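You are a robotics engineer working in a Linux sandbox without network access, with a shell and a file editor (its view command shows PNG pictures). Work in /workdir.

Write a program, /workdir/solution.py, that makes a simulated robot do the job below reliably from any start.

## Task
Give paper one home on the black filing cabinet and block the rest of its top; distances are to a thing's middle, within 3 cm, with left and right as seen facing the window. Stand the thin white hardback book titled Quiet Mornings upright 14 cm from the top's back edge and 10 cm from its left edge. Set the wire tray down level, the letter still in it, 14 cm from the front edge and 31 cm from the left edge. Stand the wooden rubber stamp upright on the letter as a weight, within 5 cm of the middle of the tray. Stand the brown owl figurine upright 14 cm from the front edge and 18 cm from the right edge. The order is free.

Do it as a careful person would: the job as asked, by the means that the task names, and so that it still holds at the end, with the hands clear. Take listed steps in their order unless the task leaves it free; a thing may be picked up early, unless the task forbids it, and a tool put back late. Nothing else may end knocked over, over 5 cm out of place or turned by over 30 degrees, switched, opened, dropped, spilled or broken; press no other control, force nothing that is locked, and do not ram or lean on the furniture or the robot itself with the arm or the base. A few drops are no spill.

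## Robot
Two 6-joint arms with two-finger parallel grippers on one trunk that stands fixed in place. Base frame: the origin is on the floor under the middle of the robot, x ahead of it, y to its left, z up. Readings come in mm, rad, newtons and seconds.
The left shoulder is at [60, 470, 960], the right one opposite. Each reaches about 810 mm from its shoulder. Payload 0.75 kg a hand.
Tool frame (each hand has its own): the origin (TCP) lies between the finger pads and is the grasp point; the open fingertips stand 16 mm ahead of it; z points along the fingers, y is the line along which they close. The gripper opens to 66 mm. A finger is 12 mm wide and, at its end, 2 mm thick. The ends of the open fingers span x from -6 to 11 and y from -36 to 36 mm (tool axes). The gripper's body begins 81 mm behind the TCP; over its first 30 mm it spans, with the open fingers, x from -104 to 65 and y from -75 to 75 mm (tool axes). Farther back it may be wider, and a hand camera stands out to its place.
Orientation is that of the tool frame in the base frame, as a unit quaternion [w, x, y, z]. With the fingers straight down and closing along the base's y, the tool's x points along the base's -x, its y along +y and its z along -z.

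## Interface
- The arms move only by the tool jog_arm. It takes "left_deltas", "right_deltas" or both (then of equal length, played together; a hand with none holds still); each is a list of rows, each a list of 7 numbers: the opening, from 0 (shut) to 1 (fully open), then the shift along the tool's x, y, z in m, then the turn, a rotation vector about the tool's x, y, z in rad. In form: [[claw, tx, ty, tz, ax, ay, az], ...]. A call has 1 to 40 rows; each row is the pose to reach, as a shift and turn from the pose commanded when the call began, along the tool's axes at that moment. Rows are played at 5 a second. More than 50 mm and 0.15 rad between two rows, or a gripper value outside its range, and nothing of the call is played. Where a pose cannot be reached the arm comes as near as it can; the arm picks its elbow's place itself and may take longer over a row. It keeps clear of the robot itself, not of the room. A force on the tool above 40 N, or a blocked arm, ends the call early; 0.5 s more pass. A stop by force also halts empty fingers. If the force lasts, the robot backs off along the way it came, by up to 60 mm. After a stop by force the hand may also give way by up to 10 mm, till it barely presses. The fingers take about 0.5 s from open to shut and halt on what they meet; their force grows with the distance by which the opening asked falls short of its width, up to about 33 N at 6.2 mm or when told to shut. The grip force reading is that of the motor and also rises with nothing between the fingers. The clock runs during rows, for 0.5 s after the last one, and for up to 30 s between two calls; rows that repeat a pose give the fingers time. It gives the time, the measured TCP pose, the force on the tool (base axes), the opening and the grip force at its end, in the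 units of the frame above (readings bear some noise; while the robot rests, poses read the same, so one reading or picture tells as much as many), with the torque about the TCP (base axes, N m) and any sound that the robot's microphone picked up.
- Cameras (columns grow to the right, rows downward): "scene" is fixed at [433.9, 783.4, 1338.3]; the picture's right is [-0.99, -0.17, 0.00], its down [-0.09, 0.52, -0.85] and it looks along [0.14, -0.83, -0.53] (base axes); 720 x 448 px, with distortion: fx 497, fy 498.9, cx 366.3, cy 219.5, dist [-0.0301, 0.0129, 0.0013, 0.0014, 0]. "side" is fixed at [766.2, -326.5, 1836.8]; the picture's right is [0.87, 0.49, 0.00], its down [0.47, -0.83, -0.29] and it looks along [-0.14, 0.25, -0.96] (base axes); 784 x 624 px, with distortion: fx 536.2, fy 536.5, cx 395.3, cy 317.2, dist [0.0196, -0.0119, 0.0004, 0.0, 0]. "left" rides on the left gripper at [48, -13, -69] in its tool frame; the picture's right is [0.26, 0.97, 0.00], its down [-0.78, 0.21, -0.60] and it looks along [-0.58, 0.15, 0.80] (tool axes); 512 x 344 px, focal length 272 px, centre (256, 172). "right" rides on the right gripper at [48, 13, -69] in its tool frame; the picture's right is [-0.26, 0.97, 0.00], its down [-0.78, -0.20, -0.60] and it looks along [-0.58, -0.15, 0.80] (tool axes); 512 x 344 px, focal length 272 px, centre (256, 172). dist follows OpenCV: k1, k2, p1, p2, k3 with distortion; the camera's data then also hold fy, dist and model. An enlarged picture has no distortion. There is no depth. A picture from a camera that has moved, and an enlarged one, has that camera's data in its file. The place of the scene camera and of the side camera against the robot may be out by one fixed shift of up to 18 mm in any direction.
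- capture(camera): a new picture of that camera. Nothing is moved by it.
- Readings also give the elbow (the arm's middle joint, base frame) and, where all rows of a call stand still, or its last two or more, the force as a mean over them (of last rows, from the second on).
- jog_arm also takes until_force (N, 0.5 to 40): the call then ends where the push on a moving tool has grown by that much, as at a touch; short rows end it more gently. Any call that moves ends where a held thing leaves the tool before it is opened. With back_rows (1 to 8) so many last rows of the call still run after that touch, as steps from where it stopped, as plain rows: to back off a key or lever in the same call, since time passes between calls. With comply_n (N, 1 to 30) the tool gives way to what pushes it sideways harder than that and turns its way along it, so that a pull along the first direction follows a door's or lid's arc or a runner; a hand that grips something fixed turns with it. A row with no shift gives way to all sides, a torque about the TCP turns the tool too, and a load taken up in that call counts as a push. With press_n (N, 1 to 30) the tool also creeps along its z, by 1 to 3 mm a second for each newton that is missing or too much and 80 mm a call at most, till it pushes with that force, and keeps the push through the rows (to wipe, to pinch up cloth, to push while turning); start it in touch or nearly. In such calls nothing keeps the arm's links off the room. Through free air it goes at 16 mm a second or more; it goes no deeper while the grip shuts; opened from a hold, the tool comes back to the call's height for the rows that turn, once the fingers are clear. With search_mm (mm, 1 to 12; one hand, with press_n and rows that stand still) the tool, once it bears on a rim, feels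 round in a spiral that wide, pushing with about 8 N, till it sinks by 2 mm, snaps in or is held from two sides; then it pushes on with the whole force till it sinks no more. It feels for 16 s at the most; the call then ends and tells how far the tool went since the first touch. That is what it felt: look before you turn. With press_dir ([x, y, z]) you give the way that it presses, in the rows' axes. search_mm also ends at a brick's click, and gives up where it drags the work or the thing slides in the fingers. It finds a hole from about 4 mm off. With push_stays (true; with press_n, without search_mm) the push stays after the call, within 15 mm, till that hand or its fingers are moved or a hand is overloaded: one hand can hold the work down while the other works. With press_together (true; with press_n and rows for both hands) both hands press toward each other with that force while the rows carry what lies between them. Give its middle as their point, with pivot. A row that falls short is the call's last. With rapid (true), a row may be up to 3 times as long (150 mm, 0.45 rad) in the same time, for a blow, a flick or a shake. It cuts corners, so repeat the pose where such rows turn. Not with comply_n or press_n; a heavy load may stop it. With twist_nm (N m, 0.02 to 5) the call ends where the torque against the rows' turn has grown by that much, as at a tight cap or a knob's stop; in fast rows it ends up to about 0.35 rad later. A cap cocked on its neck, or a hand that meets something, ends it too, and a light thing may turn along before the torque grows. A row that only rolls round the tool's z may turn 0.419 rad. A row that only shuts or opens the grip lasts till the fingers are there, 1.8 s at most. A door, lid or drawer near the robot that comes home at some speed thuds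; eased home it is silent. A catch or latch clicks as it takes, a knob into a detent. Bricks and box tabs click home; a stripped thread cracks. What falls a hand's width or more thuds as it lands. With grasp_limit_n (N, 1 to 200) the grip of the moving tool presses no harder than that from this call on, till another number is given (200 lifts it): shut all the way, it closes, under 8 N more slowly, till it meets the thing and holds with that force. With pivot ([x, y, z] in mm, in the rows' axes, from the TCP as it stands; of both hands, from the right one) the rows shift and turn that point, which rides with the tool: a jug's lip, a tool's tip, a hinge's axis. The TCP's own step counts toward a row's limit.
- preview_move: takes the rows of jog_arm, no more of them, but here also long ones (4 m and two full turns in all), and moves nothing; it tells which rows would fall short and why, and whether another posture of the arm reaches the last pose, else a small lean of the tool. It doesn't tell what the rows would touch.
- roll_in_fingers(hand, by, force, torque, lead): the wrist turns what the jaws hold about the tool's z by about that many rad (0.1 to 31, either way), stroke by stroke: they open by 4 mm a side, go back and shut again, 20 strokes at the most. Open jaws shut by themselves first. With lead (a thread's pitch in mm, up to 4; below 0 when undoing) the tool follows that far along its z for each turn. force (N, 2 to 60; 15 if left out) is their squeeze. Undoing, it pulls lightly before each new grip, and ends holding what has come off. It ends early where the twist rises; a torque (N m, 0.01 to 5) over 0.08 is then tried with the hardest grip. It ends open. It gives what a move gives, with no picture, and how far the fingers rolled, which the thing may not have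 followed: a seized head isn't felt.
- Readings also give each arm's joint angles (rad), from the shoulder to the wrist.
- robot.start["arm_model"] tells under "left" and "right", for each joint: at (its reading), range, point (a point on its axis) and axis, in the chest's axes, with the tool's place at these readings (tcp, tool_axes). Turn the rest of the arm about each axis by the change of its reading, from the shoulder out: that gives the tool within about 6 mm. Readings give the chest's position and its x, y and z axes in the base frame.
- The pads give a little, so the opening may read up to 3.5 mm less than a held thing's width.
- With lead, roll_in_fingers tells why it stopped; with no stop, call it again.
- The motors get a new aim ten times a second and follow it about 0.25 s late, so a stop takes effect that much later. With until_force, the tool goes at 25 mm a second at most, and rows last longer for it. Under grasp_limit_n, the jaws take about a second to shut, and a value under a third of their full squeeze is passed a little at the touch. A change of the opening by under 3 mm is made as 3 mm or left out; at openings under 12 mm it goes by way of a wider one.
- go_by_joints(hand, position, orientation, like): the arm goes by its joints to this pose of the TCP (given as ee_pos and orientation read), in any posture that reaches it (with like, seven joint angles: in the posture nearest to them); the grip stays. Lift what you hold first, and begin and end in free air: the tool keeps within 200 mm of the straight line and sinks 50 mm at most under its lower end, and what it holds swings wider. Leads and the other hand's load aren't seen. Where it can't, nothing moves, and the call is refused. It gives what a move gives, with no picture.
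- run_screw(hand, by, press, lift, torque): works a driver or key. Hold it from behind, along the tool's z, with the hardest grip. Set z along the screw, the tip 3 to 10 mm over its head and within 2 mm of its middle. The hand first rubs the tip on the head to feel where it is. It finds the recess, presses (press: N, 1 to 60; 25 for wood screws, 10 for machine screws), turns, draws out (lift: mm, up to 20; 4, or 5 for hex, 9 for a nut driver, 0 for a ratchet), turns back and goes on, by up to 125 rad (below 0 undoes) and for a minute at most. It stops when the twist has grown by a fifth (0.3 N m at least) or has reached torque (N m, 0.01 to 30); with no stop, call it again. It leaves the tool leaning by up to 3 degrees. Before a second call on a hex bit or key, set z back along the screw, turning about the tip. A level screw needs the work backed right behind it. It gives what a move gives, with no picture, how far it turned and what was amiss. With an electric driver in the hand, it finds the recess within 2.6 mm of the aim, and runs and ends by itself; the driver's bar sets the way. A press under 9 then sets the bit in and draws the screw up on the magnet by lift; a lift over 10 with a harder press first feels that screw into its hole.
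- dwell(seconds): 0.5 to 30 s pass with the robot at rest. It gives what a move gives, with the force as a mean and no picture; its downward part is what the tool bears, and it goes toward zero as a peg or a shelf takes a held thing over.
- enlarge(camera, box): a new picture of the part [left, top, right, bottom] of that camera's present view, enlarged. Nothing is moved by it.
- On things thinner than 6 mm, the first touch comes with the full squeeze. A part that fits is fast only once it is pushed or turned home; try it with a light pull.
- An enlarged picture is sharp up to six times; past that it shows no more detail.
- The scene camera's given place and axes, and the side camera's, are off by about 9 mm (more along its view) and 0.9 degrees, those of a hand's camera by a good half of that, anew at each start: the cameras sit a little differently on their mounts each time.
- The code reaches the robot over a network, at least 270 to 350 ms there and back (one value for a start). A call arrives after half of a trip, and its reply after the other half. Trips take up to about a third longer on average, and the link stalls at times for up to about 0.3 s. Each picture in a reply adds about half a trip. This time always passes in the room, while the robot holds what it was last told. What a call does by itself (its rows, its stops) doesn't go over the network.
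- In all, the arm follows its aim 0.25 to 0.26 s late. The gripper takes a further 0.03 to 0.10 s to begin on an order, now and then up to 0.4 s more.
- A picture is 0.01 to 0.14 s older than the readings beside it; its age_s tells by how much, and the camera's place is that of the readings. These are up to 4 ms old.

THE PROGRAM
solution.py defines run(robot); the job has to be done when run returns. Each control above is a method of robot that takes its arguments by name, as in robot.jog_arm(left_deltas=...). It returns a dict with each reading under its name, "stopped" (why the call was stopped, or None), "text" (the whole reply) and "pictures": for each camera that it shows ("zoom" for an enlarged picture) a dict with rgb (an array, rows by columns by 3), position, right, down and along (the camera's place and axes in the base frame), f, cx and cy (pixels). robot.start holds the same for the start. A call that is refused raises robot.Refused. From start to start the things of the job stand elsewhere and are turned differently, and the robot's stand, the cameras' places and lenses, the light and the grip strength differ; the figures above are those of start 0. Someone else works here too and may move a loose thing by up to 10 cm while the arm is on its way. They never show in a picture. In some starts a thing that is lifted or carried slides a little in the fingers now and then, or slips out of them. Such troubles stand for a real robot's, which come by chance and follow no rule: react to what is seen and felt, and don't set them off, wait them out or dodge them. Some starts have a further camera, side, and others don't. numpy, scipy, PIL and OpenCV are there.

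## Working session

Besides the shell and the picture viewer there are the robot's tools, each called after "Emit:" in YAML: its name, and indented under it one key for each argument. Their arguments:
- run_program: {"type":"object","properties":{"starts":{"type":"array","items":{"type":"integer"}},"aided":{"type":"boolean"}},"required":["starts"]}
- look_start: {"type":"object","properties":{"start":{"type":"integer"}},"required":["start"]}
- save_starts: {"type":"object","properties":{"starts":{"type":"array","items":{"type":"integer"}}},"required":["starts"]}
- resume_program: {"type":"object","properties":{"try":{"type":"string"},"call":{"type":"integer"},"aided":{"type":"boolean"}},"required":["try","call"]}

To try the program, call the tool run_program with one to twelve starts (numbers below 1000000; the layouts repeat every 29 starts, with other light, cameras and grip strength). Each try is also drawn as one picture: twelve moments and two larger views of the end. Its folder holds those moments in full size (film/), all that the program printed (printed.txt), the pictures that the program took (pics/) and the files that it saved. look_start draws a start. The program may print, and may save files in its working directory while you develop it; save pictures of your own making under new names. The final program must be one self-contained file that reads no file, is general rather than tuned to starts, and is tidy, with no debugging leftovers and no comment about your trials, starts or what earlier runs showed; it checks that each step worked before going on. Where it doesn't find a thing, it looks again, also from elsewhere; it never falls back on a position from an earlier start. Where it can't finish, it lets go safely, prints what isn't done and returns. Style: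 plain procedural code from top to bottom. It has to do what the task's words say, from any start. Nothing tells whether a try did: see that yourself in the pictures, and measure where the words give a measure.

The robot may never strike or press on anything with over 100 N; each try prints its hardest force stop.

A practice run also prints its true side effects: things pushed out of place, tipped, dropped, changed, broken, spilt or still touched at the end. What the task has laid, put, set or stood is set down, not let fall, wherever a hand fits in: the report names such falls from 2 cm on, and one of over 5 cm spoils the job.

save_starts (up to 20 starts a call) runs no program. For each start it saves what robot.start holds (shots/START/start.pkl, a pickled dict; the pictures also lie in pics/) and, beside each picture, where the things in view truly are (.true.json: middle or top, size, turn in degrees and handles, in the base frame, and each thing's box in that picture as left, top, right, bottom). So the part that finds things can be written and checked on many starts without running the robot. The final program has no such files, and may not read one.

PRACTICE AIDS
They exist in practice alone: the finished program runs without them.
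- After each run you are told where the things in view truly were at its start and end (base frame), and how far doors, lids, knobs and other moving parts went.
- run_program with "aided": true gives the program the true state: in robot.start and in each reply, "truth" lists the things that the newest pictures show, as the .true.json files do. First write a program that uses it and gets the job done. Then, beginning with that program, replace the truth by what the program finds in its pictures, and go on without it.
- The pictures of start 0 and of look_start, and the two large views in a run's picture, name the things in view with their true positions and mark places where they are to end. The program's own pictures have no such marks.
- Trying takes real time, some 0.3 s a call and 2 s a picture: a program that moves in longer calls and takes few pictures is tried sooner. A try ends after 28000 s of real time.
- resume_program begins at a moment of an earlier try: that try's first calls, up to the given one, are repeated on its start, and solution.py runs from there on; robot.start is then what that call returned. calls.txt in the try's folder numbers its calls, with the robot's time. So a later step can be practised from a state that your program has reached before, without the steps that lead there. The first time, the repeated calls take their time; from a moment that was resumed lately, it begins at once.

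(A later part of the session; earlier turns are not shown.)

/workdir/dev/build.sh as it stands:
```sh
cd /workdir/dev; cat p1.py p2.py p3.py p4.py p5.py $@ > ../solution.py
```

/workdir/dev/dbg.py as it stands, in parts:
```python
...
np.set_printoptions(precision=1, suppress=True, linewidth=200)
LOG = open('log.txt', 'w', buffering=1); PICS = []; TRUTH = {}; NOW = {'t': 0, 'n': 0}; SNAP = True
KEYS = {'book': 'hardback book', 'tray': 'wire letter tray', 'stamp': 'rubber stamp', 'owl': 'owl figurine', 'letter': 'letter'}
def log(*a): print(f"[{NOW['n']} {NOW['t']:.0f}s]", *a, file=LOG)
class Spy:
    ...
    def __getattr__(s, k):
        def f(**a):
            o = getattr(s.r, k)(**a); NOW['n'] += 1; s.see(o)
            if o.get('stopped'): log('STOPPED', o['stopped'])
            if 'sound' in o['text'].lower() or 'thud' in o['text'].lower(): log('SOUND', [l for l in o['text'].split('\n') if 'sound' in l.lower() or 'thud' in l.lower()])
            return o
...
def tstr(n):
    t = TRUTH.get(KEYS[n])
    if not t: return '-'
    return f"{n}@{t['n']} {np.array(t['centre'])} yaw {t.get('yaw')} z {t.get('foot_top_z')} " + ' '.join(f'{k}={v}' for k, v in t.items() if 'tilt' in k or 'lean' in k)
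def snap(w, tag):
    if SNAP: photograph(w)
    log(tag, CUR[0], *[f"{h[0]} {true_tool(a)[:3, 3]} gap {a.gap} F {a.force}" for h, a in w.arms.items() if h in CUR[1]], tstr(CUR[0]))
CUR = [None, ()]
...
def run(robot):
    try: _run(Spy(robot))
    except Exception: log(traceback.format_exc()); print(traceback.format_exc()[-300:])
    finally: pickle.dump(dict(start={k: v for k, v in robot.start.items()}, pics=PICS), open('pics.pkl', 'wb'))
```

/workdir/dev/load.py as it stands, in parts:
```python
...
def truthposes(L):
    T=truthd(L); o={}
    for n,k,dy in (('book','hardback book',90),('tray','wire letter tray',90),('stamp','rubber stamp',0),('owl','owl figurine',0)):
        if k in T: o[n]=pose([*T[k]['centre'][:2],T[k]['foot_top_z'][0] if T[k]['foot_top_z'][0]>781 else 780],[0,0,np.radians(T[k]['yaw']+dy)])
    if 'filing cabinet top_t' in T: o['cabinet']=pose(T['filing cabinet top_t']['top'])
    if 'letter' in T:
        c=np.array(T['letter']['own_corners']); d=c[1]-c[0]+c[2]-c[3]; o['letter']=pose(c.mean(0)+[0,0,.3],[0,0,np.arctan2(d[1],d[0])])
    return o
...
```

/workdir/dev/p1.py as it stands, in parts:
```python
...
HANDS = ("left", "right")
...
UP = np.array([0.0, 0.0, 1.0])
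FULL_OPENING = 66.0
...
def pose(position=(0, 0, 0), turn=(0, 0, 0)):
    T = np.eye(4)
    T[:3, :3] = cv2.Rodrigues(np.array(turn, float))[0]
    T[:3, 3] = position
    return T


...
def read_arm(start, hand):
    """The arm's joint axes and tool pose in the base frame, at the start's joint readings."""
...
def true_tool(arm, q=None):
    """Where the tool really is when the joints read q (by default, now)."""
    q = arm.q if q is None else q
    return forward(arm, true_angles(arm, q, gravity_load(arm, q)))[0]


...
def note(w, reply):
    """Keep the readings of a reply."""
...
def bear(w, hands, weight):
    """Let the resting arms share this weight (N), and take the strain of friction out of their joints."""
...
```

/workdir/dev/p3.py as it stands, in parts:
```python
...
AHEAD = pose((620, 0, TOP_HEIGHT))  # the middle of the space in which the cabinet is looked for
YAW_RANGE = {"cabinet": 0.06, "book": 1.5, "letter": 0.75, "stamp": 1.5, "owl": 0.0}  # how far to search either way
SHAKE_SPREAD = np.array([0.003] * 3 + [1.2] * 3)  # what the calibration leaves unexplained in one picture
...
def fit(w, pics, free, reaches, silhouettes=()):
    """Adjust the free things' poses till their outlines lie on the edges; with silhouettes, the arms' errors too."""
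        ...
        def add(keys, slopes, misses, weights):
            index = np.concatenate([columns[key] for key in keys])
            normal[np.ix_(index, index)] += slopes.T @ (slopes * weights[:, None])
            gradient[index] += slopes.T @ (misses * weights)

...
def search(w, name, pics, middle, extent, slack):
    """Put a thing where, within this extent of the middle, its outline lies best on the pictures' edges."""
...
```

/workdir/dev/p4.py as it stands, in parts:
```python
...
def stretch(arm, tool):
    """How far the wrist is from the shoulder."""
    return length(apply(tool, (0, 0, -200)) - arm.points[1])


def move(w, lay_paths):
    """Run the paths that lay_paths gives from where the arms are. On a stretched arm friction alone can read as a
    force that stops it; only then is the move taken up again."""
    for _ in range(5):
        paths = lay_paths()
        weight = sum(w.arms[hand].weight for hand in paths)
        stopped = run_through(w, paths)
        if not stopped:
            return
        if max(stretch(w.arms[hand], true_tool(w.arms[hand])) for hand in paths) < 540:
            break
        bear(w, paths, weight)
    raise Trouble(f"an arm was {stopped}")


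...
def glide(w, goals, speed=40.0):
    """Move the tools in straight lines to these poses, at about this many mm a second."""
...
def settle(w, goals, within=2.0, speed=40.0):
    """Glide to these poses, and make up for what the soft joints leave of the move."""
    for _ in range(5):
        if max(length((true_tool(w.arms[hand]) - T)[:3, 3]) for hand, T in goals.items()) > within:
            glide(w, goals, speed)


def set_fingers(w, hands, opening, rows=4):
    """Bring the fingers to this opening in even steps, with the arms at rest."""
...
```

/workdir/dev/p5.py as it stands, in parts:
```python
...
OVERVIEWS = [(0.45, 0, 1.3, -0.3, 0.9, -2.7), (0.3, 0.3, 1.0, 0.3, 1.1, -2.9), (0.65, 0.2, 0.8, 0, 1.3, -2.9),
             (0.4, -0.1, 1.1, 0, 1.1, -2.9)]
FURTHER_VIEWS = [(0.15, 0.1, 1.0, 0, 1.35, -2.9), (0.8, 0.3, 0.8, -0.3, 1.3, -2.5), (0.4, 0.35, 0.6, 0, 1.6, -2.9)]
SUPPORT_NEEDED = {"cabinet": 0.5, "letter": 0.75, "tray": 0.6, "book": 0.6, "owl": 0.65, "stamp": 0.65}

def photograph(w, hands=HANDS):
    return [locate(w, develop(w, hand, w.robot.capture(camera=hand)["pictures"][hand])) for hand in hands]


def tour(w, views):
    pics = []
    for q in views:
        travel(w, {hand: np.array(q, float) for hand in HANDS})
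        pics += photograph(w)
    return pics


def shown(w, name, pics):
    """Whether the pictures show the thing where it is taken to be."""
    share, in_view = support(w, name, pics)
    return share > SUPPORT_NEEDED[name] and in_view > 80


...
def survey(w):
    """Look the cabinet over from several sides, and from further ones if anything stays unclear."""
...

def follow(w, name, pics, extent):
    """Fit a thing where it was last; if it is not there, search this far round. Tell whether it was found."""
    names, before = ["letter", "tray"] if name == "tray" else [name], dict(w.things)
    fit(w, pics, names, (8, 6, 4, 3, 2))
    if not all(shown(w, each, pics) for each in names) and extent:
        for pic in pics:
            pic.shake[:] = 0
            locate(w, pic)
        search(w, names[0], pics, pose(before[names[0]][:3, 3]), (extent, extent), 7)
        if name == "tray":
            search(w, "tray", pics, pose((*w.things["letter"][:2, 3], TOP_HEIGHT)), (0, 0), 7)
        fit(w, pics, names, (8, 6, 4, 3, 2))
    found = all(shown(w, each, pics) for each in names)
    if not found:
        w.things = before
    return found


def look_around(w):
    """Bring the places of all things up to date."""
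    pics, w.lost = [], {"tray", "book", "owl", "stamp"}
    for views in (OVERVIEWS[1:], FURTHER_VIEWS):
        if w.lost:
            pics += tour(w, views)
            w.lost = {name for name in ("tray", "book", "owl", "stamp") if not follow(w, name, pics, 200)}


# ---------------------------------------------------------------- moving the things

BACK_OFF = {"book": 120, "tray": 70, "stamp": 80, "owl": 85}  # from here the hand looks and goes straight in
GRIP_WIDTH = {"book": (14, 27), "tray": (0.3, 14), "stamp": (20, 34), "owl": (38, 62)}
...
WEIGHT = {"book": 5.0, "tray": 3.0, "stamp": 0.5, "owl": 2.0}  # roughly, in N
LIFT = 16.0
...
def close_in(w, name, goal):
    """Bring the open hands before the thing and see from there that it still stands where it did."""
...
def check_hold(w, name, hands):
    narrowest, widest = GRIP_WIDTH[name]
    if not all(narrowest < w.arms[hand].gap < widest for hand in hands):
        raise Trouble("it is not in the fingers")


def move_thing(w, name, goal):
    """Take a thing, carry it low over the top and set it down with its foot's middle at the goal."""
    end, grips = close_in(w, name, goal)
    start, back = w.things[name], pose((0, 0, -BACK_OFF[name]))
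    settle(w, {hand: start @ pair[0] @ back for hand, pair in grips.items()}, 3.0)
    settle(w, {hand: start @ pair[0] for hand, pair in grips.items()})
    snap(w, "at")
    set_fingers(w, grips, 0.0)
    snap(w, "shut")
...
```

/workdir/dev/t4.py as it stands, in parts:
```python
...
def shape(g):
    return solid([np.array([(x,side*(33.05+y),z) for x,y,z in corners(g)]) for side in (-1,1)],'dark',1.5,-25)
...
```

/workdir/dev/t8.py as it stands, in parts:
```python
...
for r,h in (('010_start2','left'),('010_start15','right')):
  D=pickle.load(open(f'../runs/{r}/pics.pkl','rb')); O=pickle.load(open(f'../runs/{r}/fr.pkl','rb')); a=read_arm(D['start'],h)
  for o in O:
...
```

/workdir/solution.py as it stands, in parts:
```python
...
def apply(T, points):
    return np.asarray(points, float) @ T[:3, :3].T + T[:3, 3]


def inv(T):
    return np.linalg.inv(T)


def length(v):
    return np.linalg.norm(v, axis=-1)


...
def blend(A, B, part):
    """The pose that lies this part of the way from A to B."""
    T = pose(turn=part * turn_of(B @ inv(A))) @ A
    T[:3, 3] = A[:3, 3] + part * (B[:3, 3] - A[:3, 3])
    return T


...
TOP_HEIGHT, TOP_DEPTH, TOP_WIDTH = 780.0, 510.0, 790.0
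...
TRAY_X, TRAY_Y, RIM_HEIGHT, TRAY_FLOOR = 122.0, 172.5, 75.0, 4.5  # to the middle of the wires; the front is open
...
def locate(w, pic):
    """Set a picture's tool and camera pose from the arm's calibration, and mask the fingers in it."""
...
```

View /workdir/runs/011_start2/film.png

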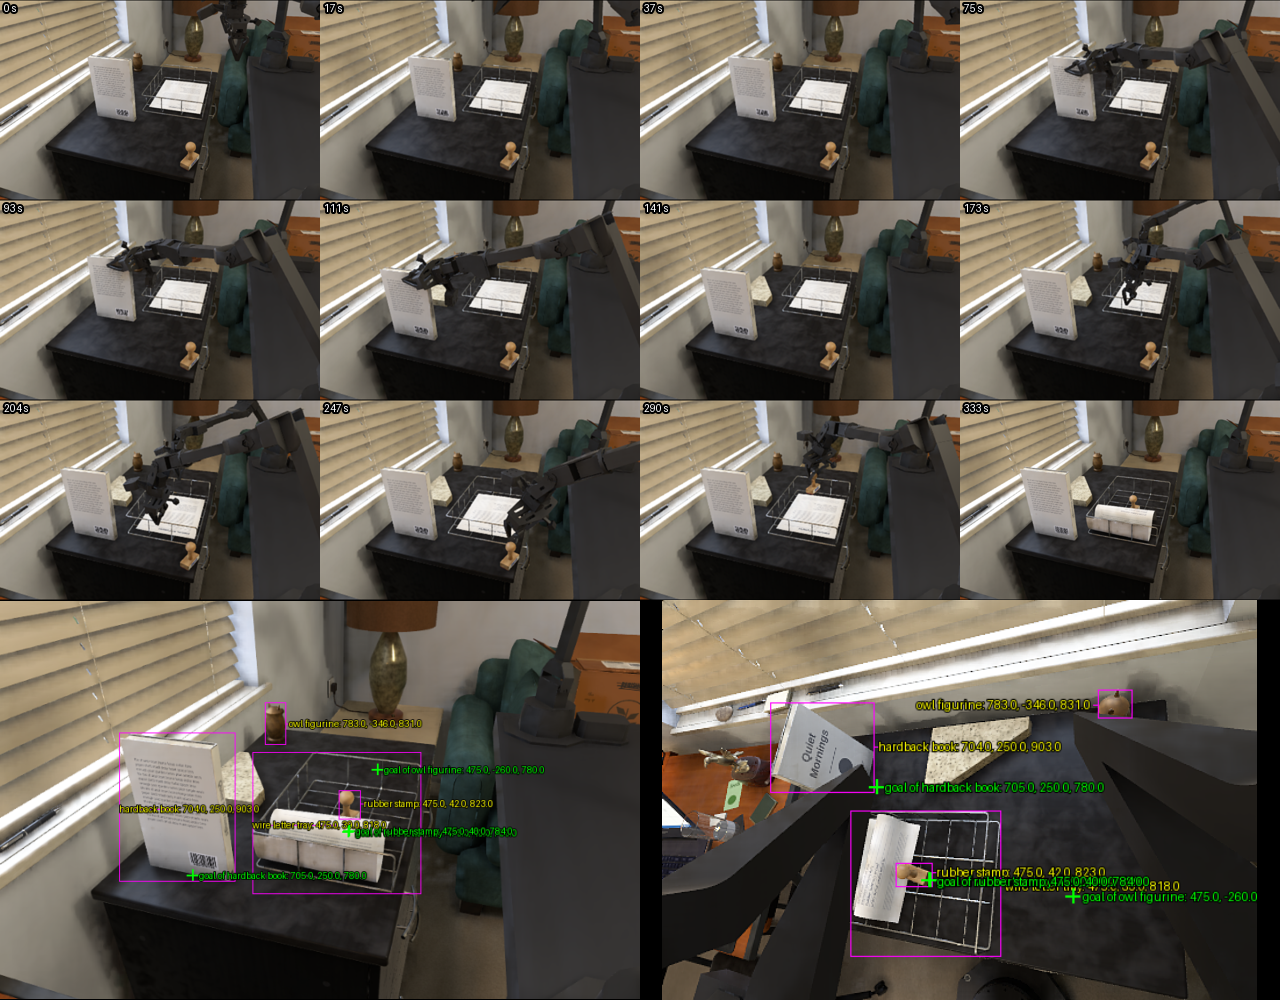

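```bash
cd /workdir/dev; cat ../mont.py; cat > show.py <<'E'
import pickle,sys,cv2,numpy as np
D=pickle.load(open(sys.argv[1]+'/pics.pkl','rb')); lo,hi=int(sys.argv[2]),int(sys.argv[3]); hand=sys.argv[4] if len(sys.argv)>4 else None
P=[p for p in D['pics'] if lo<=p['n']<=hi and (hand in(None,'both') or p['hand']==hand)]
ims=[]
for p in P:
    im=p['rgb'][...,::-1].copy(); cv2.putText(im,f"{p['n']} {p['hand']}",(5,20),0,.7,(0,255,0),2); ims.append(im)
    t=p['truth'].get('letter')
    if t and len(sys.argv)>5: print(p['n'],t['n'],t['centre'],t.get('own_corners'))
c=3 if len(ims)>4 else 2
while len(ims)%c: ims.append(ims[0]*0)
im=np.vstack([np.hstack(ims[i:i+c]) for i in range(0,len(ims),c)])
s=min(1,1300/im.shape[1],1100/im.shape[0]); cv2.imwrite('/workdir/view/a.png',cv2.resize(im,None,fx=s,fy=s,interpolation=cv2.INTER_AREA))
E
python show.py ../runs/011_start2 138 162 left v
```

```text
import sys,cv2,numpy as np
def mont(files,cols,w,out,labels=None):
    ims=[]
    for i,f in enumerate(files):
        im=cv2.imread(f) if isinstance(f,str) else f
        if im is None: im=np.zeros((100,160,3),np.uint8)
        h=int(im.shape[0]*w/im.shape[1]); im=cv2.resize(im,(w,h),interpolation=cv2.INTER_AREA if w<im.shape[1] else cv2.INTER_CUBIC)
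        cv2.putText(im,labels[i] if labels else (f[-30:] if isinstance(f,str) else str(i)),(3,14),0,0.45,(0,255,255),1)
        ims.append(im)
    H=max(i.shape[0] for i in ims)
    ims=[np.pad(i,((0,H-i.shape[0]),(0,0),(0,0))) for i in ims]
    while len(ims)%cols: ims.append(np.zeros_like(ims[0]))
    cv2.imwrite(out,np.vstack([np.hstack(ims[i:i+cols]) for i in range(0,len(ims),cols)]))
if __name__=='__main__':
    mont(sys.argv[4:],int(sys.argv[2]),int(sys.argv[3]),sys.argv[1])
140 140 [471.0, 43.0, 784.0] [[364.0, -98.0, 784.0], [580.0, -96.0, 784.0], [578.0, 182.0, 785.0], [362.0, 181.0, 784.0]]
144 144 [479.0, 99.0, 792.0] [[355.0, -22.0, 784.0], [569.0, -50.0, 784.0], [604.0, 209.0, 829.0], [390.0, 214.0, 853.0]]
147 147 [486.0, 148.0, 816.0] [[370.0, 77.0, 785.0], [584.0, 51.0, 784.0], [596.0, 216.0, 853.0], [381.0, 212.0, 853.0]]
150 150 [486.0, 149.0, 816.0] [[370.0, 74.0, 786.0], [585.0, 56.0, 784.0], [596.0, 215.0, 853.0], [381.0, 212.0, 853.0]]
153 153 [486.0, 149.0, 816.0] [[370.0, 74.0, 786.0], [585.0, 56.0, 784.0], [596.0, 215.0, 853.0], [381.0, 212.0, 853.0]]
156 156 [486.0, 149.0, 816.0] [[370.0, 74.0, 786.0], [585.0, 56.0, 784.0], [596.0, 215.0, 853.0], [381.0, 212.0, 853.0]]
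159 156 [486.0, 149.0, 816.0] [[370.0, 74.0, 786.0], [585.0, 56.0, 784.0], [596.0, 215.0, 853.0], [381.0, 212.0, 853.0]]
162 156 [486.0, 149.0, 816.0] [[370.0, 74.0, 786.0], [585.0, 56.0, 784.0], [596.0, 215.0, 853.0], [381.0, 212.0, 853.0]]
```

View /workdir/view/a.png

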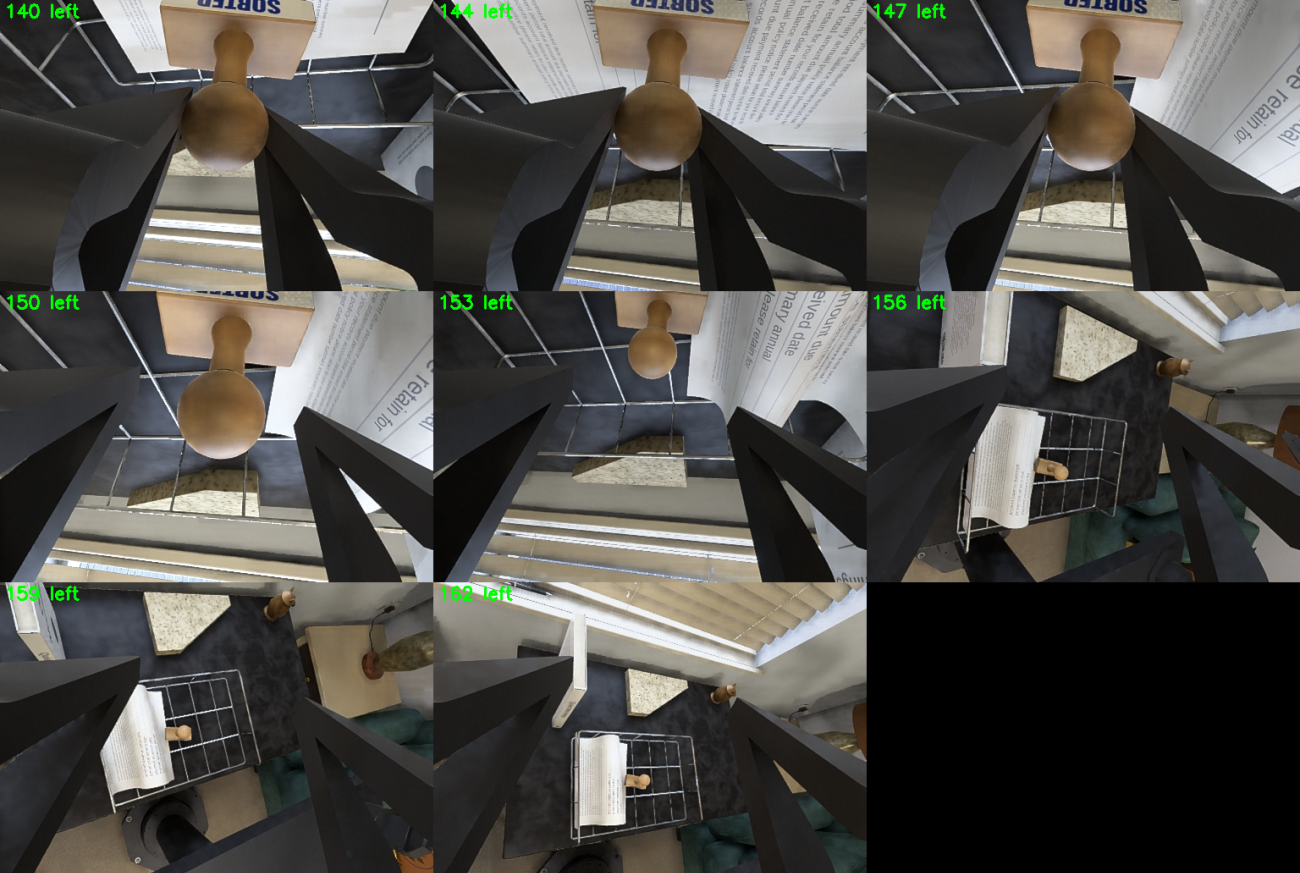

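```bash
cd /workdir/dev
cat > resume.py <<'E'

def restore(robot, run, n):
    D = pickle.load(open(f'/workdir/runs/{run}/pics.pkl', 'rb')); P = [p for p in D['pics'] if p['n'] <= n]
    w = SimpleNamespace(robot=robot, arms={h: read_arm(D['start'], h) for h in HANDS}, things=P[-1]['things'], lost=set())
    for p in P: w.arms[p['hand']].errors = p['errors']
    note(w, robot.dwell(seconds=0.5))
    for a in w.arms.values(): a.opening = 0 if a.gap < 60 else FULL_OPENING
    return w
def lstr():
    t = TRUTH['letter']; c = np.array(t['own_corners']); return f"letter@{t['n']} {np.array(t['centre'])} z {c[:, 2]}"
E
cat > e6.py <<'E'

def _run(robot):
    w = restore(robot, '011_start2', 140); a = w.arms['left']; T = true_tool(a); a.weight = .5
    def see(tag): photograph(w, ['left']); log(tag, true_tool(a)[:3, 3], a.gap, a.force, tstr('stamp'), lstr())
    see('start')
    for _ in range(8):
        gap = TRUTH['rubber stamp']['foot_top_z'][0] - 784
        if gap <= 5: break
        glide(w, {'left': pose(-UP * (gap - 4) * (.85 if gap > 30 else .7)) @ true_tool(a)}, 25); see('down')
    set_fingers(w, ['left'], 40, 8); see('open')
    for _ in range(3): robot.dwell(seconds=10); see('wait')
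E
sh build.sh dbg.py resume.py e6.py
```

```text
(no output)
```

Emit:
resume_program:
  try: "runs/011_start2"
  call: 140
  aided: true

```text
start 2: the program ran to its end; ended at 344 s after 16 calls; force stops 1, the hardest at 40 N; side effects: none; picture: runs/012_start2/film.png
truly, at the start (base frame, mm): hardback book middle [683.0, 129.0, 903.0], turned -90.0 degrees; filing cabinet top top [590.0, -45.0, 780.0], turned -90.0 degrees; wire letter tray middle [481.0, -116.0, 818.0], turned -89.0 degrees; rubber stamp middle [359.0, 293.0, 819.0], turned -111.0 degrees; wire letter tray top [481.0, -115.0, 784.0], turned -89.0 degrees; owl figurine middle [783.0, -346.0, 831.0], turned -18.0 degrees; letter middle [478.0, -115.0, 784.0], its own corners [[372.0, -256.0, 784.0], [588.0, -253.0, 784.0], [584.0, 26.0, 785.0], [368.0, 22.0, 784.0]], 100% lying open
truly, at the end (base frame, mm): hardback book middle [704.0, 250.0, 903.0], turned -90.0 degrees; filing cabinet top top [590.0, -45.0, 780.0], turned -90.0 degrees; wire letter tray middle [475.0, 39.0, 818.0], turned -90.0 degrees; rubber stamp middle [477.0, 38.0, 823.0], turned -103.0 degrees; wire letter tray top [475.0, 40.0, 784.0], turned -90.0 degrees; owl figurine middle [783.0, -346.0, 831.0], turned -18.0 degrees; letter middle [472.0, 42.0, 784.0], its own corners [[365.0, -99.0, 784.0], [580.0, -97.0, 784.0], [579.0, 182.0, 785.0], [363.0, 180.0, 784.0]], 100% lying open; granite wedge middle [749.0, -70.0, 794.0], turned 0.0 degrees; upper file drawer middle [515.0, -45.0, 547.0], slid to 0.0 (shut 0.0, open 360.0); filing cabinet middle [590.0, -45.0, 390.0], turned -90.0 degrees
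truly, parts that move: seventh blind slat turns from 0 (shut) to 85 (open) degrees: 0 at the start, 0 to 0 on the way, 0 at the end; eighth blind slat turns from 0 (shut) to 85 (open) degrees: 0 at the start, 0 to 0 on the way, 0 at the end; sixth blind slat turns from 0 (shut) to 85 (open) degrees: 0 at the start, 0 to 0 on the way, 0 at the end; ninth blind slat turns from 0 (shut) to 85 (open) degrees: 0 at the start, 0 to 0 on the way, 0 at the end; fifth blind slat turns from 0 (shut) to 85 (open) degrees: 0 at the start, 0 to 0 on the way, 0 at the end; fourth blind slat turns from 0 (shut) to 85 (open) degrees: 0 at the start, 0 to 0 on the way, 0 at the end; third blind slat turns from 0 (shut) to 85 (open) degrees: 0 at the start, 0 to 0 on the way, 0 at the end; second blind slat turns from 0 (shut) to 85 (open) degrees: 0 at the start, 0 to 0 on the way, 0 at the end
```

```bash
cd /workdir; cut -c1-230 $(ls -d runs/*|tail -1)/log.txt | head -60
```

```text
[2 293s] start [475.8  35.7 945.1] 26.4 [ 11.5 -12.7  -2.6] stamp@2 [476.  41. 921.] yaw -103.0 z [882.0, 961.0] tilt=0 letter@2 [471.  43. 784.] z [784. 784. 785. 784.]
[3 298s]   glide [ 1.9 -1.4 15. ]
[4 298s] down [477.7  34.3 880.2] 26.4 [ 3.5 -5.   6.1] stamp@4 [477.  39. 855.] yaw -103.0 z [815.0, 894.0] tilt=1 letter@4 [471.  43. 784.] z [784. 784. 785. 784.]
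[5 302s]   glide [-1.7  1.  -2.5]
[6 302s] down [476.   35.3 854.7] 26.4 [-1.3  2.6  4.3] stamp@6 [476.  40. 831.] yaw -103.0 z [792.0, 870.0] tilt=1 letter@6 [471.  43. 784.] z [784. 784. 785. 784.]
[7 305s]   glide [ 0.4 -0.6  0.3]
[8 305s] down [476.4  34.7 852.2] 26.4 [ 0.1 -0.7  4.5] stamp@8 [476.  39. 828.] yaw -103.0 z [789.0, 867.0] tilt=1 letter@8 [471.  43. 784.] z [784. 784. 785. 784.]
[10 309s] open [475.3  34.1 848.4] 38.3 [ 2.9 -4.2  3. ] stamp@10 [477.  38. 823.] yaw -103.0 z [784.0, 862.0] tilt=0 letter@10 [472.  42. 784.] z [784. 784. 785. 784.]
[12 320s] wait [475.3  34.1 848.4] 38.3 [ 2.9 -4.2  3. ] stamp@12 [477.  38. 823.] yaw -103.0 z [784.0, 862.0] tilt=0 letter@12 [472.  42. 784.] z [784. 784. 785. 784.]
[14 332s] wait [475.3  34.1 848.4] 38.3 [ 2.9 -4.2  3. ] stamp@14 [477.  38. 823.] yaw -103.0 z [784.0, 862.0] tilt=0 letter@14 [472.  42. 784.] z [784. 784. 785. 784.]
[16 343s] wait [475.3  34.1 848.4] 38.3 [ 2.9 -4.2  3. ] stamp@16 [477.  38. 823.] yaw -103.0 z [784.0, 862.0] tilt=0 letter@16 [472.  42. 784.] z [784. 784. 785. 784.]
```

```bash
cd /workdir/dev; cat > e6.py <<'E'

def _run(robot):
    w = restore(robot, '011_start2', 140); a = w.arms['left']; T = true_tool(a); a.weight = .5
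    def see(tag): photograph(w, ['left']); log(tag, true_tool(a)[:3, 3], a.gap, a.force, tstr('stamp'), lstr())
    def to(h):
        for _ in range(8):
            gap = TRUTH['rubber stamp']['foot_top_z'][0] - 784
            if gap <= h + 1: break
            glide(w, {'left': pose(-UP * (gap - h) * (.85 if gap > 30 else .7)) @ true_tool(a)}, 25); see('down')
    see('start'); to(13); G = true_tool(a); bear(w, ['left'], 0); see('rest')
    set_fingers(w, ['left'], 40, 8); see('open')
    robot.dwell(seconds=5); see('wait')
    gap = TRUTH['rubber stamp']['foot_top_z'][0]
    settle(w, {'left': pose(-13 * UP) @ G}, 1.5); see('at'); set_fingers(w, ['left'], 0); see('shut')
    robot.dwell(seconds=3); see('wait')
    glide(w, {'left': pose(12 * UP) @ true_tool(a)}, 25); see('up'); to(3)
    for k in range(12):
        d = true_tool(a)[:3, :3].T @ UP * -0.0015
        note(w, robot.jog_arm(left_deltas=[[0, *d.tolist(), 0, 0, 0]] * 4)); see(f'push {k}')
        if abs(TRUTH['letter']['centre'][1] - 42) > 25: break
E
sh build.sh dbg.py resume.py e6.py
```

```text
(no output)
```

Emit:
resume_program:
  try: "runs/011_start2"
  call: 140
  aided: true

```text
start 2: the program ran to its end; ended at 370 s after 53 calls; force stops 0; side effects: stamp is still touched; picture: runs/013_start2/film.png
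truly, at the start (base frame, mm): hardback book middle [683.0, 129.0, 903.0], turned -90.0 degrees; filing cabinet top top [590.0, -45.0, 780.0], turned -90.0 degrees; wire letter tray middle [481.0, -116.0, 818.0], turned -89.0 degrees; rubber stamp middle [359.0, 293.0, 819.0], turned -111.0 degrees; wire letter tray top [481.0, -115.0, 784.0], turned -89.0 degrees; owl figurine middle [783.0, -346.0, 831.0], turned -18.0 degrees; letter middle [478.0, -115.0, 784.0], its own corners [[372.0, -256.0, 784.0], [588.0, -253.0, 784.0], [584.0, 26.0, 785.0], [368.0, 22.0, 784.0]], 100% lying open
truly, at the end (base frame, mm): hardback book middle [704.0, 250.0, 903.0], turned -90.0 degrees; filing cabinet top top [590.0, -45.0, 780.0], turned -90.0 degrees; wire letter tray middle [475.0, 39.0, 818.0], turned -90.0 degrees; rubber stamp middle [481.0, 37.0, 823.0], turned -103.0 degrees; wire letter tray top [475.0, 40.0, 784.0], turned -90.0 degrees; owl figurine middle [783.0, -346.0, 831.0], turned -18.0 degrees; letter middle [472.0, 36.0, 784.0], its own corners [[360.0, -100.0, 784.0], [576.0, -107.0, 784.0], [584.0, 172.0, 785.0], [368.0, 178.0, 784.0]], 100% lying open; granite wedge middle [749.0, -70.0, 794.0], turned 0.0 degrees; upper file drawer middle [515.0, -45.0, 547.0], slid to 0.0 (shut 0.0, open 360.0); filing cabinet middle [590.0, -45.0, 390.0], turned -90.0 degrees
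truly, parts that move: upper file drawer slides from 0 (shut) to 360 (open) mm: 0 at the start, 0 to 0 on the way, 0 at the end
```

```bash
cd /workdir; grep -v glide $(ls -d runs/*|tail -1)/log.txt | cut -c1-170 | head -60
```

```text
[2 293s] start [475.8  35.7 945.1] 26.4 [ 10.8 -12.4  -2.4] stamp@2 [476.  41. 921.] yaw -103.0 z [882.0, 961.0] tilt=0 letter@2 [471.  43. 784.] z [784. 784. 785. 784.]
[4 298s] down [476.9  34.9 886.3] 26.4 [ 2.9 -3.3  6.1] stamp@4 [476.  39. 862.] yaw -103.0 z [823.0, 902.0] tilt=1 letter@4 [471.  43. 784.] z [784. 784. 785. 784.]
[6 302s] down [476.8  36.  864.4] 26.4 [0.  1.2 4.4] stamp@6 [476.  39. 840.] yaw -103.0 z [801.0, 879.0] tilt=1 letter@6 [471.  43. 784.] z [784. 784. 785. 784.]
[8 304s] down [476.3  34.3 860.5] 26.4 [0.5 0.5 4.3] stamp@8 [476.  39. 836.] yaw -103.0 z [797.0, 876.0] tilt=1 letter@8 [471.  43. 784.] z [784. 784. 785. 784.]
[10 307s] rest [476.   33.1 860.1] 26.4 [ 6.1 -9.1 -0.1] stamp@10 [476.  38. 836.] yaw -103.0 z [796.0, 875.0] tilt=1 letter@10 [471.  43. 784.] z [784. 784. 785. 784.]
[12 311s] open [476.5  34.2 859.9] 38.3 [ 4.6 -5.9  1. ] stamp@12 [477.  37. 823.] yaw -104.0 z [784.0, 862.0] tilt=0 letter@12 [472.  40. 784.] z [784. 784. 785. 784.]
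[14 317s] wait [476.5  34.2 859.9] 38.3 [ 4.6 -5.9  1. ] stamp@14 [477.  37. 823.] yaw -104.0 z [784.0, 862.0] tilt=0 letter@14 [472.  40. 784.] z [784. 784. 785. 784.]
[17 322s] at [476.1  34.4 847.1] 38.3 [-9.3 10.8  2.2] stamp@17 [477.  37. 823.] yaw -104.0 z [784.0, 862.0] tilt=0 letter@17 [472.  40. 784.] z [784. 784. 785. 784.]
[19 325s] shut [477.8  34.4 847. ] 26.4 [-12.9  16.3   1.5] stamp@19 [478.  38. 823.] yaw -103.0 z [784.0, 862.0] tilt=0 letter@19 [471.  40. 784.] z [784. 784. 785. 784.
[21 330s] wait [477.8  34.4 847. ] 26.4 [-12.9  16.3   1.5] stamp@21 [478.  38. 824.] yaw -103.0 z [785.0, 863.0] tilt=0 letter@21 [471.  40. 784.] z [784. 784. 785. 784.
[23 333s] up [476.2  36.  852.8] 26.4 [-2.1  2.9 -8.5] stamp@23 [476.  40. 829.] yaw -103.0 z [790.0, 868.0] tilt=1 letter@23 [472.  36. 784.] z [784. 784. 785. 784.]
[25 336s] down [477.2  36.  852.6] 26.4 [-4.   5.5  0.1] stamp@25 [477.  39. 830.] yaw -103.0 z [790.0, 869.0] tilt=0 letter@25 [472.  36. 784.] z [784. 784. 785. 784.]
[27 338s] down [477.1  35.8 851.9] 26.4 [ 6.5 -7.   3.3] stamp@27 [477.  40. 828.] yaw -103.0 z [789.0, 867.0] tilt=0 letter@27 [472.  36. 784.] z [784. 784. 785. 784.]
[29 341s] down [476.9  35.9 851.4] 26.4 [-1.1  1.3  4.1] stamp@29 [477.  40. 827.] yaw -103.0 z [788.0, 867.0] tilt=0 letter@29 [472.  36. 784.] z [784. 784. 785. 784.]
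[31 344s] push 0 [477.   36.  850.3] 26.4 [ 1.1 -0.2  4.6] stamp@31 [477.  40. 827.] yaw -103.0 z [788.0, 866.0] tilt=0 letter@31 [472.  36. 784.] z [784. 784. 785. 784.]
[33 346s] push 1 [476.8  36.  848.6] 26.4 [-0.9  1.4  4.6] stamp@33 [477.  39. 826.] yaw -103.0 z [786.0, 865.0] tilt=0 letter@33 [472.  36. 784.] z [784. 784. 785. 784.]
[35 348s] push 2 [476.9  35.8 847. ] 26.4 [-1.3  1.2  4.6] stamp@35 [477.  39. 823.] yaw -103.0 z [784.0, 863.0] tilt=0 letter@35 [472.  36. 784.] z [784. 784. 785. 784.]
[37 351s] push 3 [477.3  35.6 847.2] 26.4 [-1.6  3.6  5.1] stamp@37 [477.  39. 823.] yaw -103.0 z [784.0, 862.0] tilt=0 letter@37 [472.  36. 784.] z [784. 784. 785. 784.]
[39 353s] push 4 [477.3  35.4 845.7] 26.4 [ 0.8 -2.3  5.7] stamp@39 [478.  39. 823.] yaw -103.0 z [784.0, 862.0] tilt=0 letter@39 [472.  36. 784.] z [784. 784. 785. 784.]
[41 355s] push 5 [478.1  34.6 846.1] 26.4 [ 0.6 -2.3  7. ] stamp@41 [478.  38. 823.] yaw -103.0 z [784.0, 862.0] tilt=0 letter@41 [472.  36. 784.] z [784. 784. 785. 784.]
[43 357s] push 6 [478.4  34.6 846.3] 26.4 [-2.7  2.7  7.7] stamp@43 [479.  38. 823.] yaw -103.0 z [784.0, 862.0] tilt=0 letter@43 [472.  36. 784.] z [784. 784. 785. 784.]
[45 360s] push 7 [478.8  34.  846.5] 26.4 [-4.2  4.8  8.1] stamp@45 [479.  38. 823.] yaw -103.0 z [784.0, 862.0] tilt=0 letter@45 [472.  36. 784.] z [784. 784. 785. 784.]
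[47 362s] push 8 [479.1  33.7 846.2] 26.4 [-3.2  3.1  9.4] stamp@47 [480.  37. 823.] yaw -103.0 z [784.0, 862.0] tilt=0 letter@47 [472.  36. 784.] z [784. 784. 785. 784.]
[49 364s] push 9 [479.1  33.7 846.2] 26.4 [-4.   4.5  9.7] stamp@49 [480.  37. 823.] yaw -103.0 z [784.0, 862.0] tilt=0 letter@49 [472.  36. 784.] z [784. 784. 785. 784.]
[51 367s] push 10 [479.7  33.2 846.5] 26.4 [-5.6  5.8 10.1] stamp@51 [480.  37. 823.] yaw -103.0 z [784.0, 862.0] tilt=0 letter@51 [472.  36. 784.] z [784. 784. 785. 784.
[53 369s] push 11 [480.1  32.6 846.2] 26.4 [-9.7 12.3 10.7] stamp@53 [481.  37. 823.] yaw -103.0 z [784.0, 862.0] tilt=0 letter@53 [472.  36. 784.] z [784. 784. 785. 784.
```

```bash
cd /workdir; sed -n 28,31p runs/011_start2/calls.txt | cut -c1-300; ls runs/011_start2; python - <<'E'
import pickle
D=pickle.load(open('/workdir/runs/010_start2/fr.pkl','rb')); print(type(D), len(D)); print(D.keys() if isinstance(D,dict) else D[0])
E
cat dev/e5.py
```

```text
28 74.9 s jog_arm
29 77.0 s jog_arm
30 79.2 s jog_arm
31 81.3 s jog_arm
calls.txt
film
film.png
log.txt
pics
pics.pkl
printed.txt
solution.py
<class 'list'> 33
{'cur': (400, 230), 'st': None, 'left': {'q': array([ 0.442,  0.126,  1.628,  0.026,  0.248, -0.021]), 'F': array([-15.7,   7.7,  -6.4]), 'M': [-0.25, -0.36, 0.02], 'cmd': array([[-3.91663455e-01,  4.34965534e-01,  8.10804984e-01,
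         5.82533837e+02],
       [ 1.89195016e-01,  9.00447102e-01, -3.91663455e-01,
         2.17569086e+02],
       [-9.00447102e-01,  0.00000000e+00, -4.34965534e-01,
         1.10310689e+03],
       [ 0.00000000e+00,  0.00000000e+00,  0.00000000e+00,
         1.00000000e+00]]), 'pos': [577.6, 223.8, 1112.0], 'ori': [0.525, 0.185, 0.821, -0.123]}, 'right': {'q': array([ 0.447,  0.168,  1.618,  0.033,  0.25 , -0.026]), 'F': array([-12.3,  -7.5,  -4.8]), 'M': [0.22, -0.32, -0.04], 'cmd': array([[-3.91663455e-01, -4.34965534e-01,  8.10804984e-01,
         5.82345837e+02],
       [-1.89195016e-01,  9.00447102e-01,  3.91663455e-01,
        -2.17793086e+02],
       [-9.00447102e-01,  0.00000000e+00, -4.34965534e-01,
         1.10310689e+03],
       [ 0.00000000e+00,  0.00000000e+00,  0.00000000e+00,
         1.00000000e+00]]), 'pos': [582.8, -217.5, 1093.3], 'ori': [0.512, -0.188, 0.829, 0.122]}}

def _run(robot):
    w = SimpleNamespace(robot=robot, arms={h: read_arm(robot.start, h) for h in HANDS}, things={}, lost=set()); note(w, robot.start)
    play(w, {hand: [arm.q + part * np.array([0, -0.1, -0.25, 0, 0.25, 0]) for part in eased(8)] for hand, arm in w.arms.items()})
    def tool(h, r, z):
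        a = w.arms[h]; b = -0.45 if h == 'left' else 0.45; T = aim((0, 0, 0), b, 0.45)
        T[:3, 3] = a.points[1] + [r * np.cos(b), r * np.sin(b), z] + 200 * T[:3, 2]; return T
    travel(w, {h: solve(a, tool(h, 380, 230)) for h, a in w.arms.items()})
    OUT = []; cur = (380, 230)
    R = [400, 420, 440, 460, 480, 495, 510, 520, 530, 538, 545, 550]
    seq = [(r, 230) for r in R + R[-2::-1]] + [(420, 230), (470, 230), (470, 250), (470, 280), (470, 260), (470, 230), (470, 210), (470, 230), (500, 230), (440, 230)]
    for nxt in seq:
        d = {}
        for h in HANDS:
            S = inv(tool(h, *cur)) @ tool(h, *nxt); d[h + '_deltas'] = [[1, *(S[:3, 3] * k / 3000).tolist(), 0, 0, 0] for k in (1, 2, 3)]
        o = robot.jog_arm(**d); note(w, o); cur = nxt
        OUT.append(dict(cur=cur, st=o['stopped'], **{h: dict(q=a.q, F=a.force, M=o[h + '_torque'], cmd=tool(h, *cur), pos=o[h + '_ee_pos'], ori=o[h + '_orientation']) for h, a in w.arms.items()}))
    pickle.dump(OUT, open('fr.pkl', 'wb'))
```

```bash
cd /workdir/dev
python - <<'E'
s=open('p3.py').read()
s=s.replace('"letter": 0.75, "stamp"','"letter": 0.75, "tray": 0.75, "stamp"')
open('p3.py','w').write(s)
s=open('p4.py').read()
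s=s.replace('''        if max(stretch(w.arms[hand], true_tool(w.arms[hand])) for hand in paths) < 540:''','''        if "force" not in stopped or max(stretch(w.arms[hand], true_tool(w.arms[hand])) for hand in paths) < 540:''')
open('p4.py','w').write(s)
s=open('p5.py').read()
a=s.index('def follow('); b=s.index('# ---------------------------------------------------------------- moving')
s=s[:a]+'''def follow(w, name, pics, extent):
    """Fit a thing where it was last; if it is not there, search this far round. Tell whether it was found."""
    names, before = ["letter", "tray"] if name == "tray" else [name], dict(w.things)
    fit(w, pics, names, (8, 6, 4, 3, 2))
    if not shown(w, name, pics) and extent:
        for pic in pics:
            pic.shake[:] = 0
            locate(w, pic)
        search(w, names[0], pics, pose(before[names[0]][:3, 3]), (extent, extent), 7)
        if name == "tray":
            search(w, "tray", pics, pose((*w.things["letter"][:2, 3], TOP_HEIGHT)), (0, 0), 7)
        fit(w, pics, names, (8, 6, 4, 3, 2))
    found = shown(w, name, pics)
    if not found:
        w.things = before
    return found


def look_around(w):
    """Bring the places of all things up to date."""
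    pics, w.lost = [], set(ORDER)
    for views in (OVERVIEWS[1:], FURTHER_VIEWS):
        if w.lost:
            pics += tour(w, views)
            w.lost = {name for name in ORDER if not follow(w, name, pics, 200)}
    if not shown(w, "letter", pics):
        w.lost.add("letter")


'''+s[b:]
s=s.replace('SUPPORT_NEEDED =','ORDER = ("book", "tray", "stamp", "owl")\nSUPPORT_NEEDED =')
a=s.index('def move_thing')
s=s[:a]+'''def way(name, start, end):
    """The poses through which a thing is carried: low over the top, and clear of the stone at its back."""
    up = pose((LIFT + (RIM_HEIGHT + 8) * (max(start[2, 3], end[2, 3]) > TOP_HEIGHT + 1)) * UP)
    places = [up @ start, up @ end]
    if name in ("book", "tray") and abs(start[0, 3] - end[0, 3]) > 30:
        front, back = sorted(places, key=lambda place: place[0, 3])
        places.insert(1, pose((front[0, 3] - back[0, 3], 0, 0)) @ back)
    return places


def move_thing(w, name, goal):
    """Take a thing, carry it and set it down with its foot's middle at the goal."""
    end, grips = close_in(w, name, goal)
    start, back = w.things[name], pose((0, 0, -BACK_OFF[name]))
    settle(w, {hand: start @ pair[0] @ back for hand, pair in grips.items()}, 4.0)
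    settle(w, {hand: start @ pair[0] for hand, pair in grips.items()}, 2.5)
    bear(w, grips, 0.0)
    snap(w, "at")
    set_fingers(w, grips, 0.0)
    snap(w, "shut")
    slips = {hand: inv(start @ pair[0]) @ true_tool(w.arms[hand]) for hand, pair in grips.items()}

    def tools(place):
        part = length((place - start)[:2, 3]) / (length((place - start)[:2, 3]) + length((place - end)[:2, 3]))
        return {hand: place @ blend(*pair, part) @ slips[hand] for hand, pair in grips.items()}

    try:
        check_hold(w, name, grips)
        bear(w, grips, WEIGHT[name])
        for place in way(name, start, end):
            settle(w, tools(place), 5.0)
            snap(w, "way")
            check_hold(w, name, grips)
        if name == "stamp" and end[2, 3] > TOP_HEIGHT + 1:
            settle(w, tools(pose(25 * UP) @ end), 5.0, 25)
            snap(w, "near")
            settle(w, tools(pose(6 * UP) @ end), 2.5, 25)
        else:
            glide(w, tools(end), 25)
            for _ in range(3):
                if max((true_tool(w.arms[hand]) - T)[2, 3] for hand, T in tools(end).items()) > 2.5:
                    glide(w, tools(end), 25)
        snap(w, "down")
        if name == "tray":
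            w.things["letter"] = end @ inv(start) @ w.things["letter"]
        w.things[name] = end
    finally:
        bear(w, grips, 0.0)
        snap(w, "rest")
        set_fingers(w, grips, FULL_OPENING, 8)
        snap(w, "open")
        glide(w, {hand: true_tool(w.arms[hand]) @ back for hand in grips})
        snap(w, "off")


def goal_of(w, name):
    """Where the task wants a thing's foot."""
    if name == "stamp":
        return np.array([*w.things["tray"][:2, 3], TOP_HEIGHT + TRAY_FLOOR])
    front, back, left, right = -TOP_DEPTH / 2, TOP_DEPTH / 2, TOP_WIDTH / 2, -TOP_WIDTH / 2
    x, y = {"book": (back - 140, left - 100), "tray": (front + 140, left - 310), "owl": (front + 140, right + 180)}[name]
    return apply(w.things["cabinet"], (x, y, 0))


def in_place(w, name):
    return name not in w.lost and length(w.things[name][:2, 3] - goal_of(w, name)[:2]) < (30 if name == "stamp" else 18)


def next_move(w):
    """The next thing to move and its goal; the stamp waits near the front left corner till book and tray are done."""
    name = next((name for name in ORDER if not in_place(w, name)), None)
    x, y, _ = apply(inv(w.things["cabinet"]), w.things["stamp"][:3, 3])
    if name in ("book", "tray") and not in_place(w, "stamp") and (x > -90 or y < 318):
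        return "stamp", apply(w.things["cabinet"], (-165, 342, 0))
    return name and (name, goal_of(w, name))


def run(robot):
    w = SimpleNamespace(robot=robot, arms={hand: read_arm(robot.start, hand) for hand in HANDS}, things={}, lost=set())
    note(w, robot.start)
    survey(w)
    troubles = 0
    for _ in range(10):
        step = next_move(w)
        if not step or troubles > 2:
            break
        try:
            move_thing(w, *step)
        except Trouble as trouble:
            print(f"The {step[0]}: {trouble}")
            troubles += 1
        look_around(w)
    print("not done:", [name for name in ORDER if not in_place(w, name)], w.lost)
'''
open('p5.py','w').write(s)

s=open('dbg.py').read()
s=s.replace("""            o = getattr(s.r, k)(**a); NOW['n'] += 1; s.see(o)
""","""            o = getattr(s.r, k)(**a); NOW['n'] += 1; s.see(o)
            if k == 'jog_arm': JOGS.append(dict(n=NOW['n'], t=NOW['t'], a=a, st=o['stopped'], **{h: {k: o[h + '_' + k] for k in ('joint angles', 'ee_pos', 'orientation', 'wrist_force', 'torque', 'opening')} for h in HANDS}))
""").replace("PICS = [];","PICS = []; JOGS = [];").replace("pics=PICS)","pics=PICS, jogs=JOGS)")
s=s.replace("    if SNAP: photograph(w)\n","    if SNAP and tag not in ('rest', 'shut', 'off'): photograph(w, CUR[1][:1] if tag in ('open', 'down') else CUR[1])\n")
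s=s.replace("""    return f"{n}@{t['n']} {np.array(t['centre'])} yaw {t.get('yaw')} z {t.get('foot_top_z')} " + ' '.join(f'{k}={v}' for k, v in t.items() if 'tilt' in k or 'lean' in k)""","""    return f"@{t['n']} {np.int32(t['centre'])} yaw {t.get('yaw')} z {np.int32(t.get('foot_top_z', [0]))} tilt {t.get('tilt')}" """)
s=s.replace("""F {a.force}" for""","""F {np.int32(a.force)}" for""")
open('dbg.py','w').write(s)
E
sh build.sh dbg.py; python -c "import ast;ast.parse(open('/workdir/solution.py').read())"
```

```text
(no output)
```

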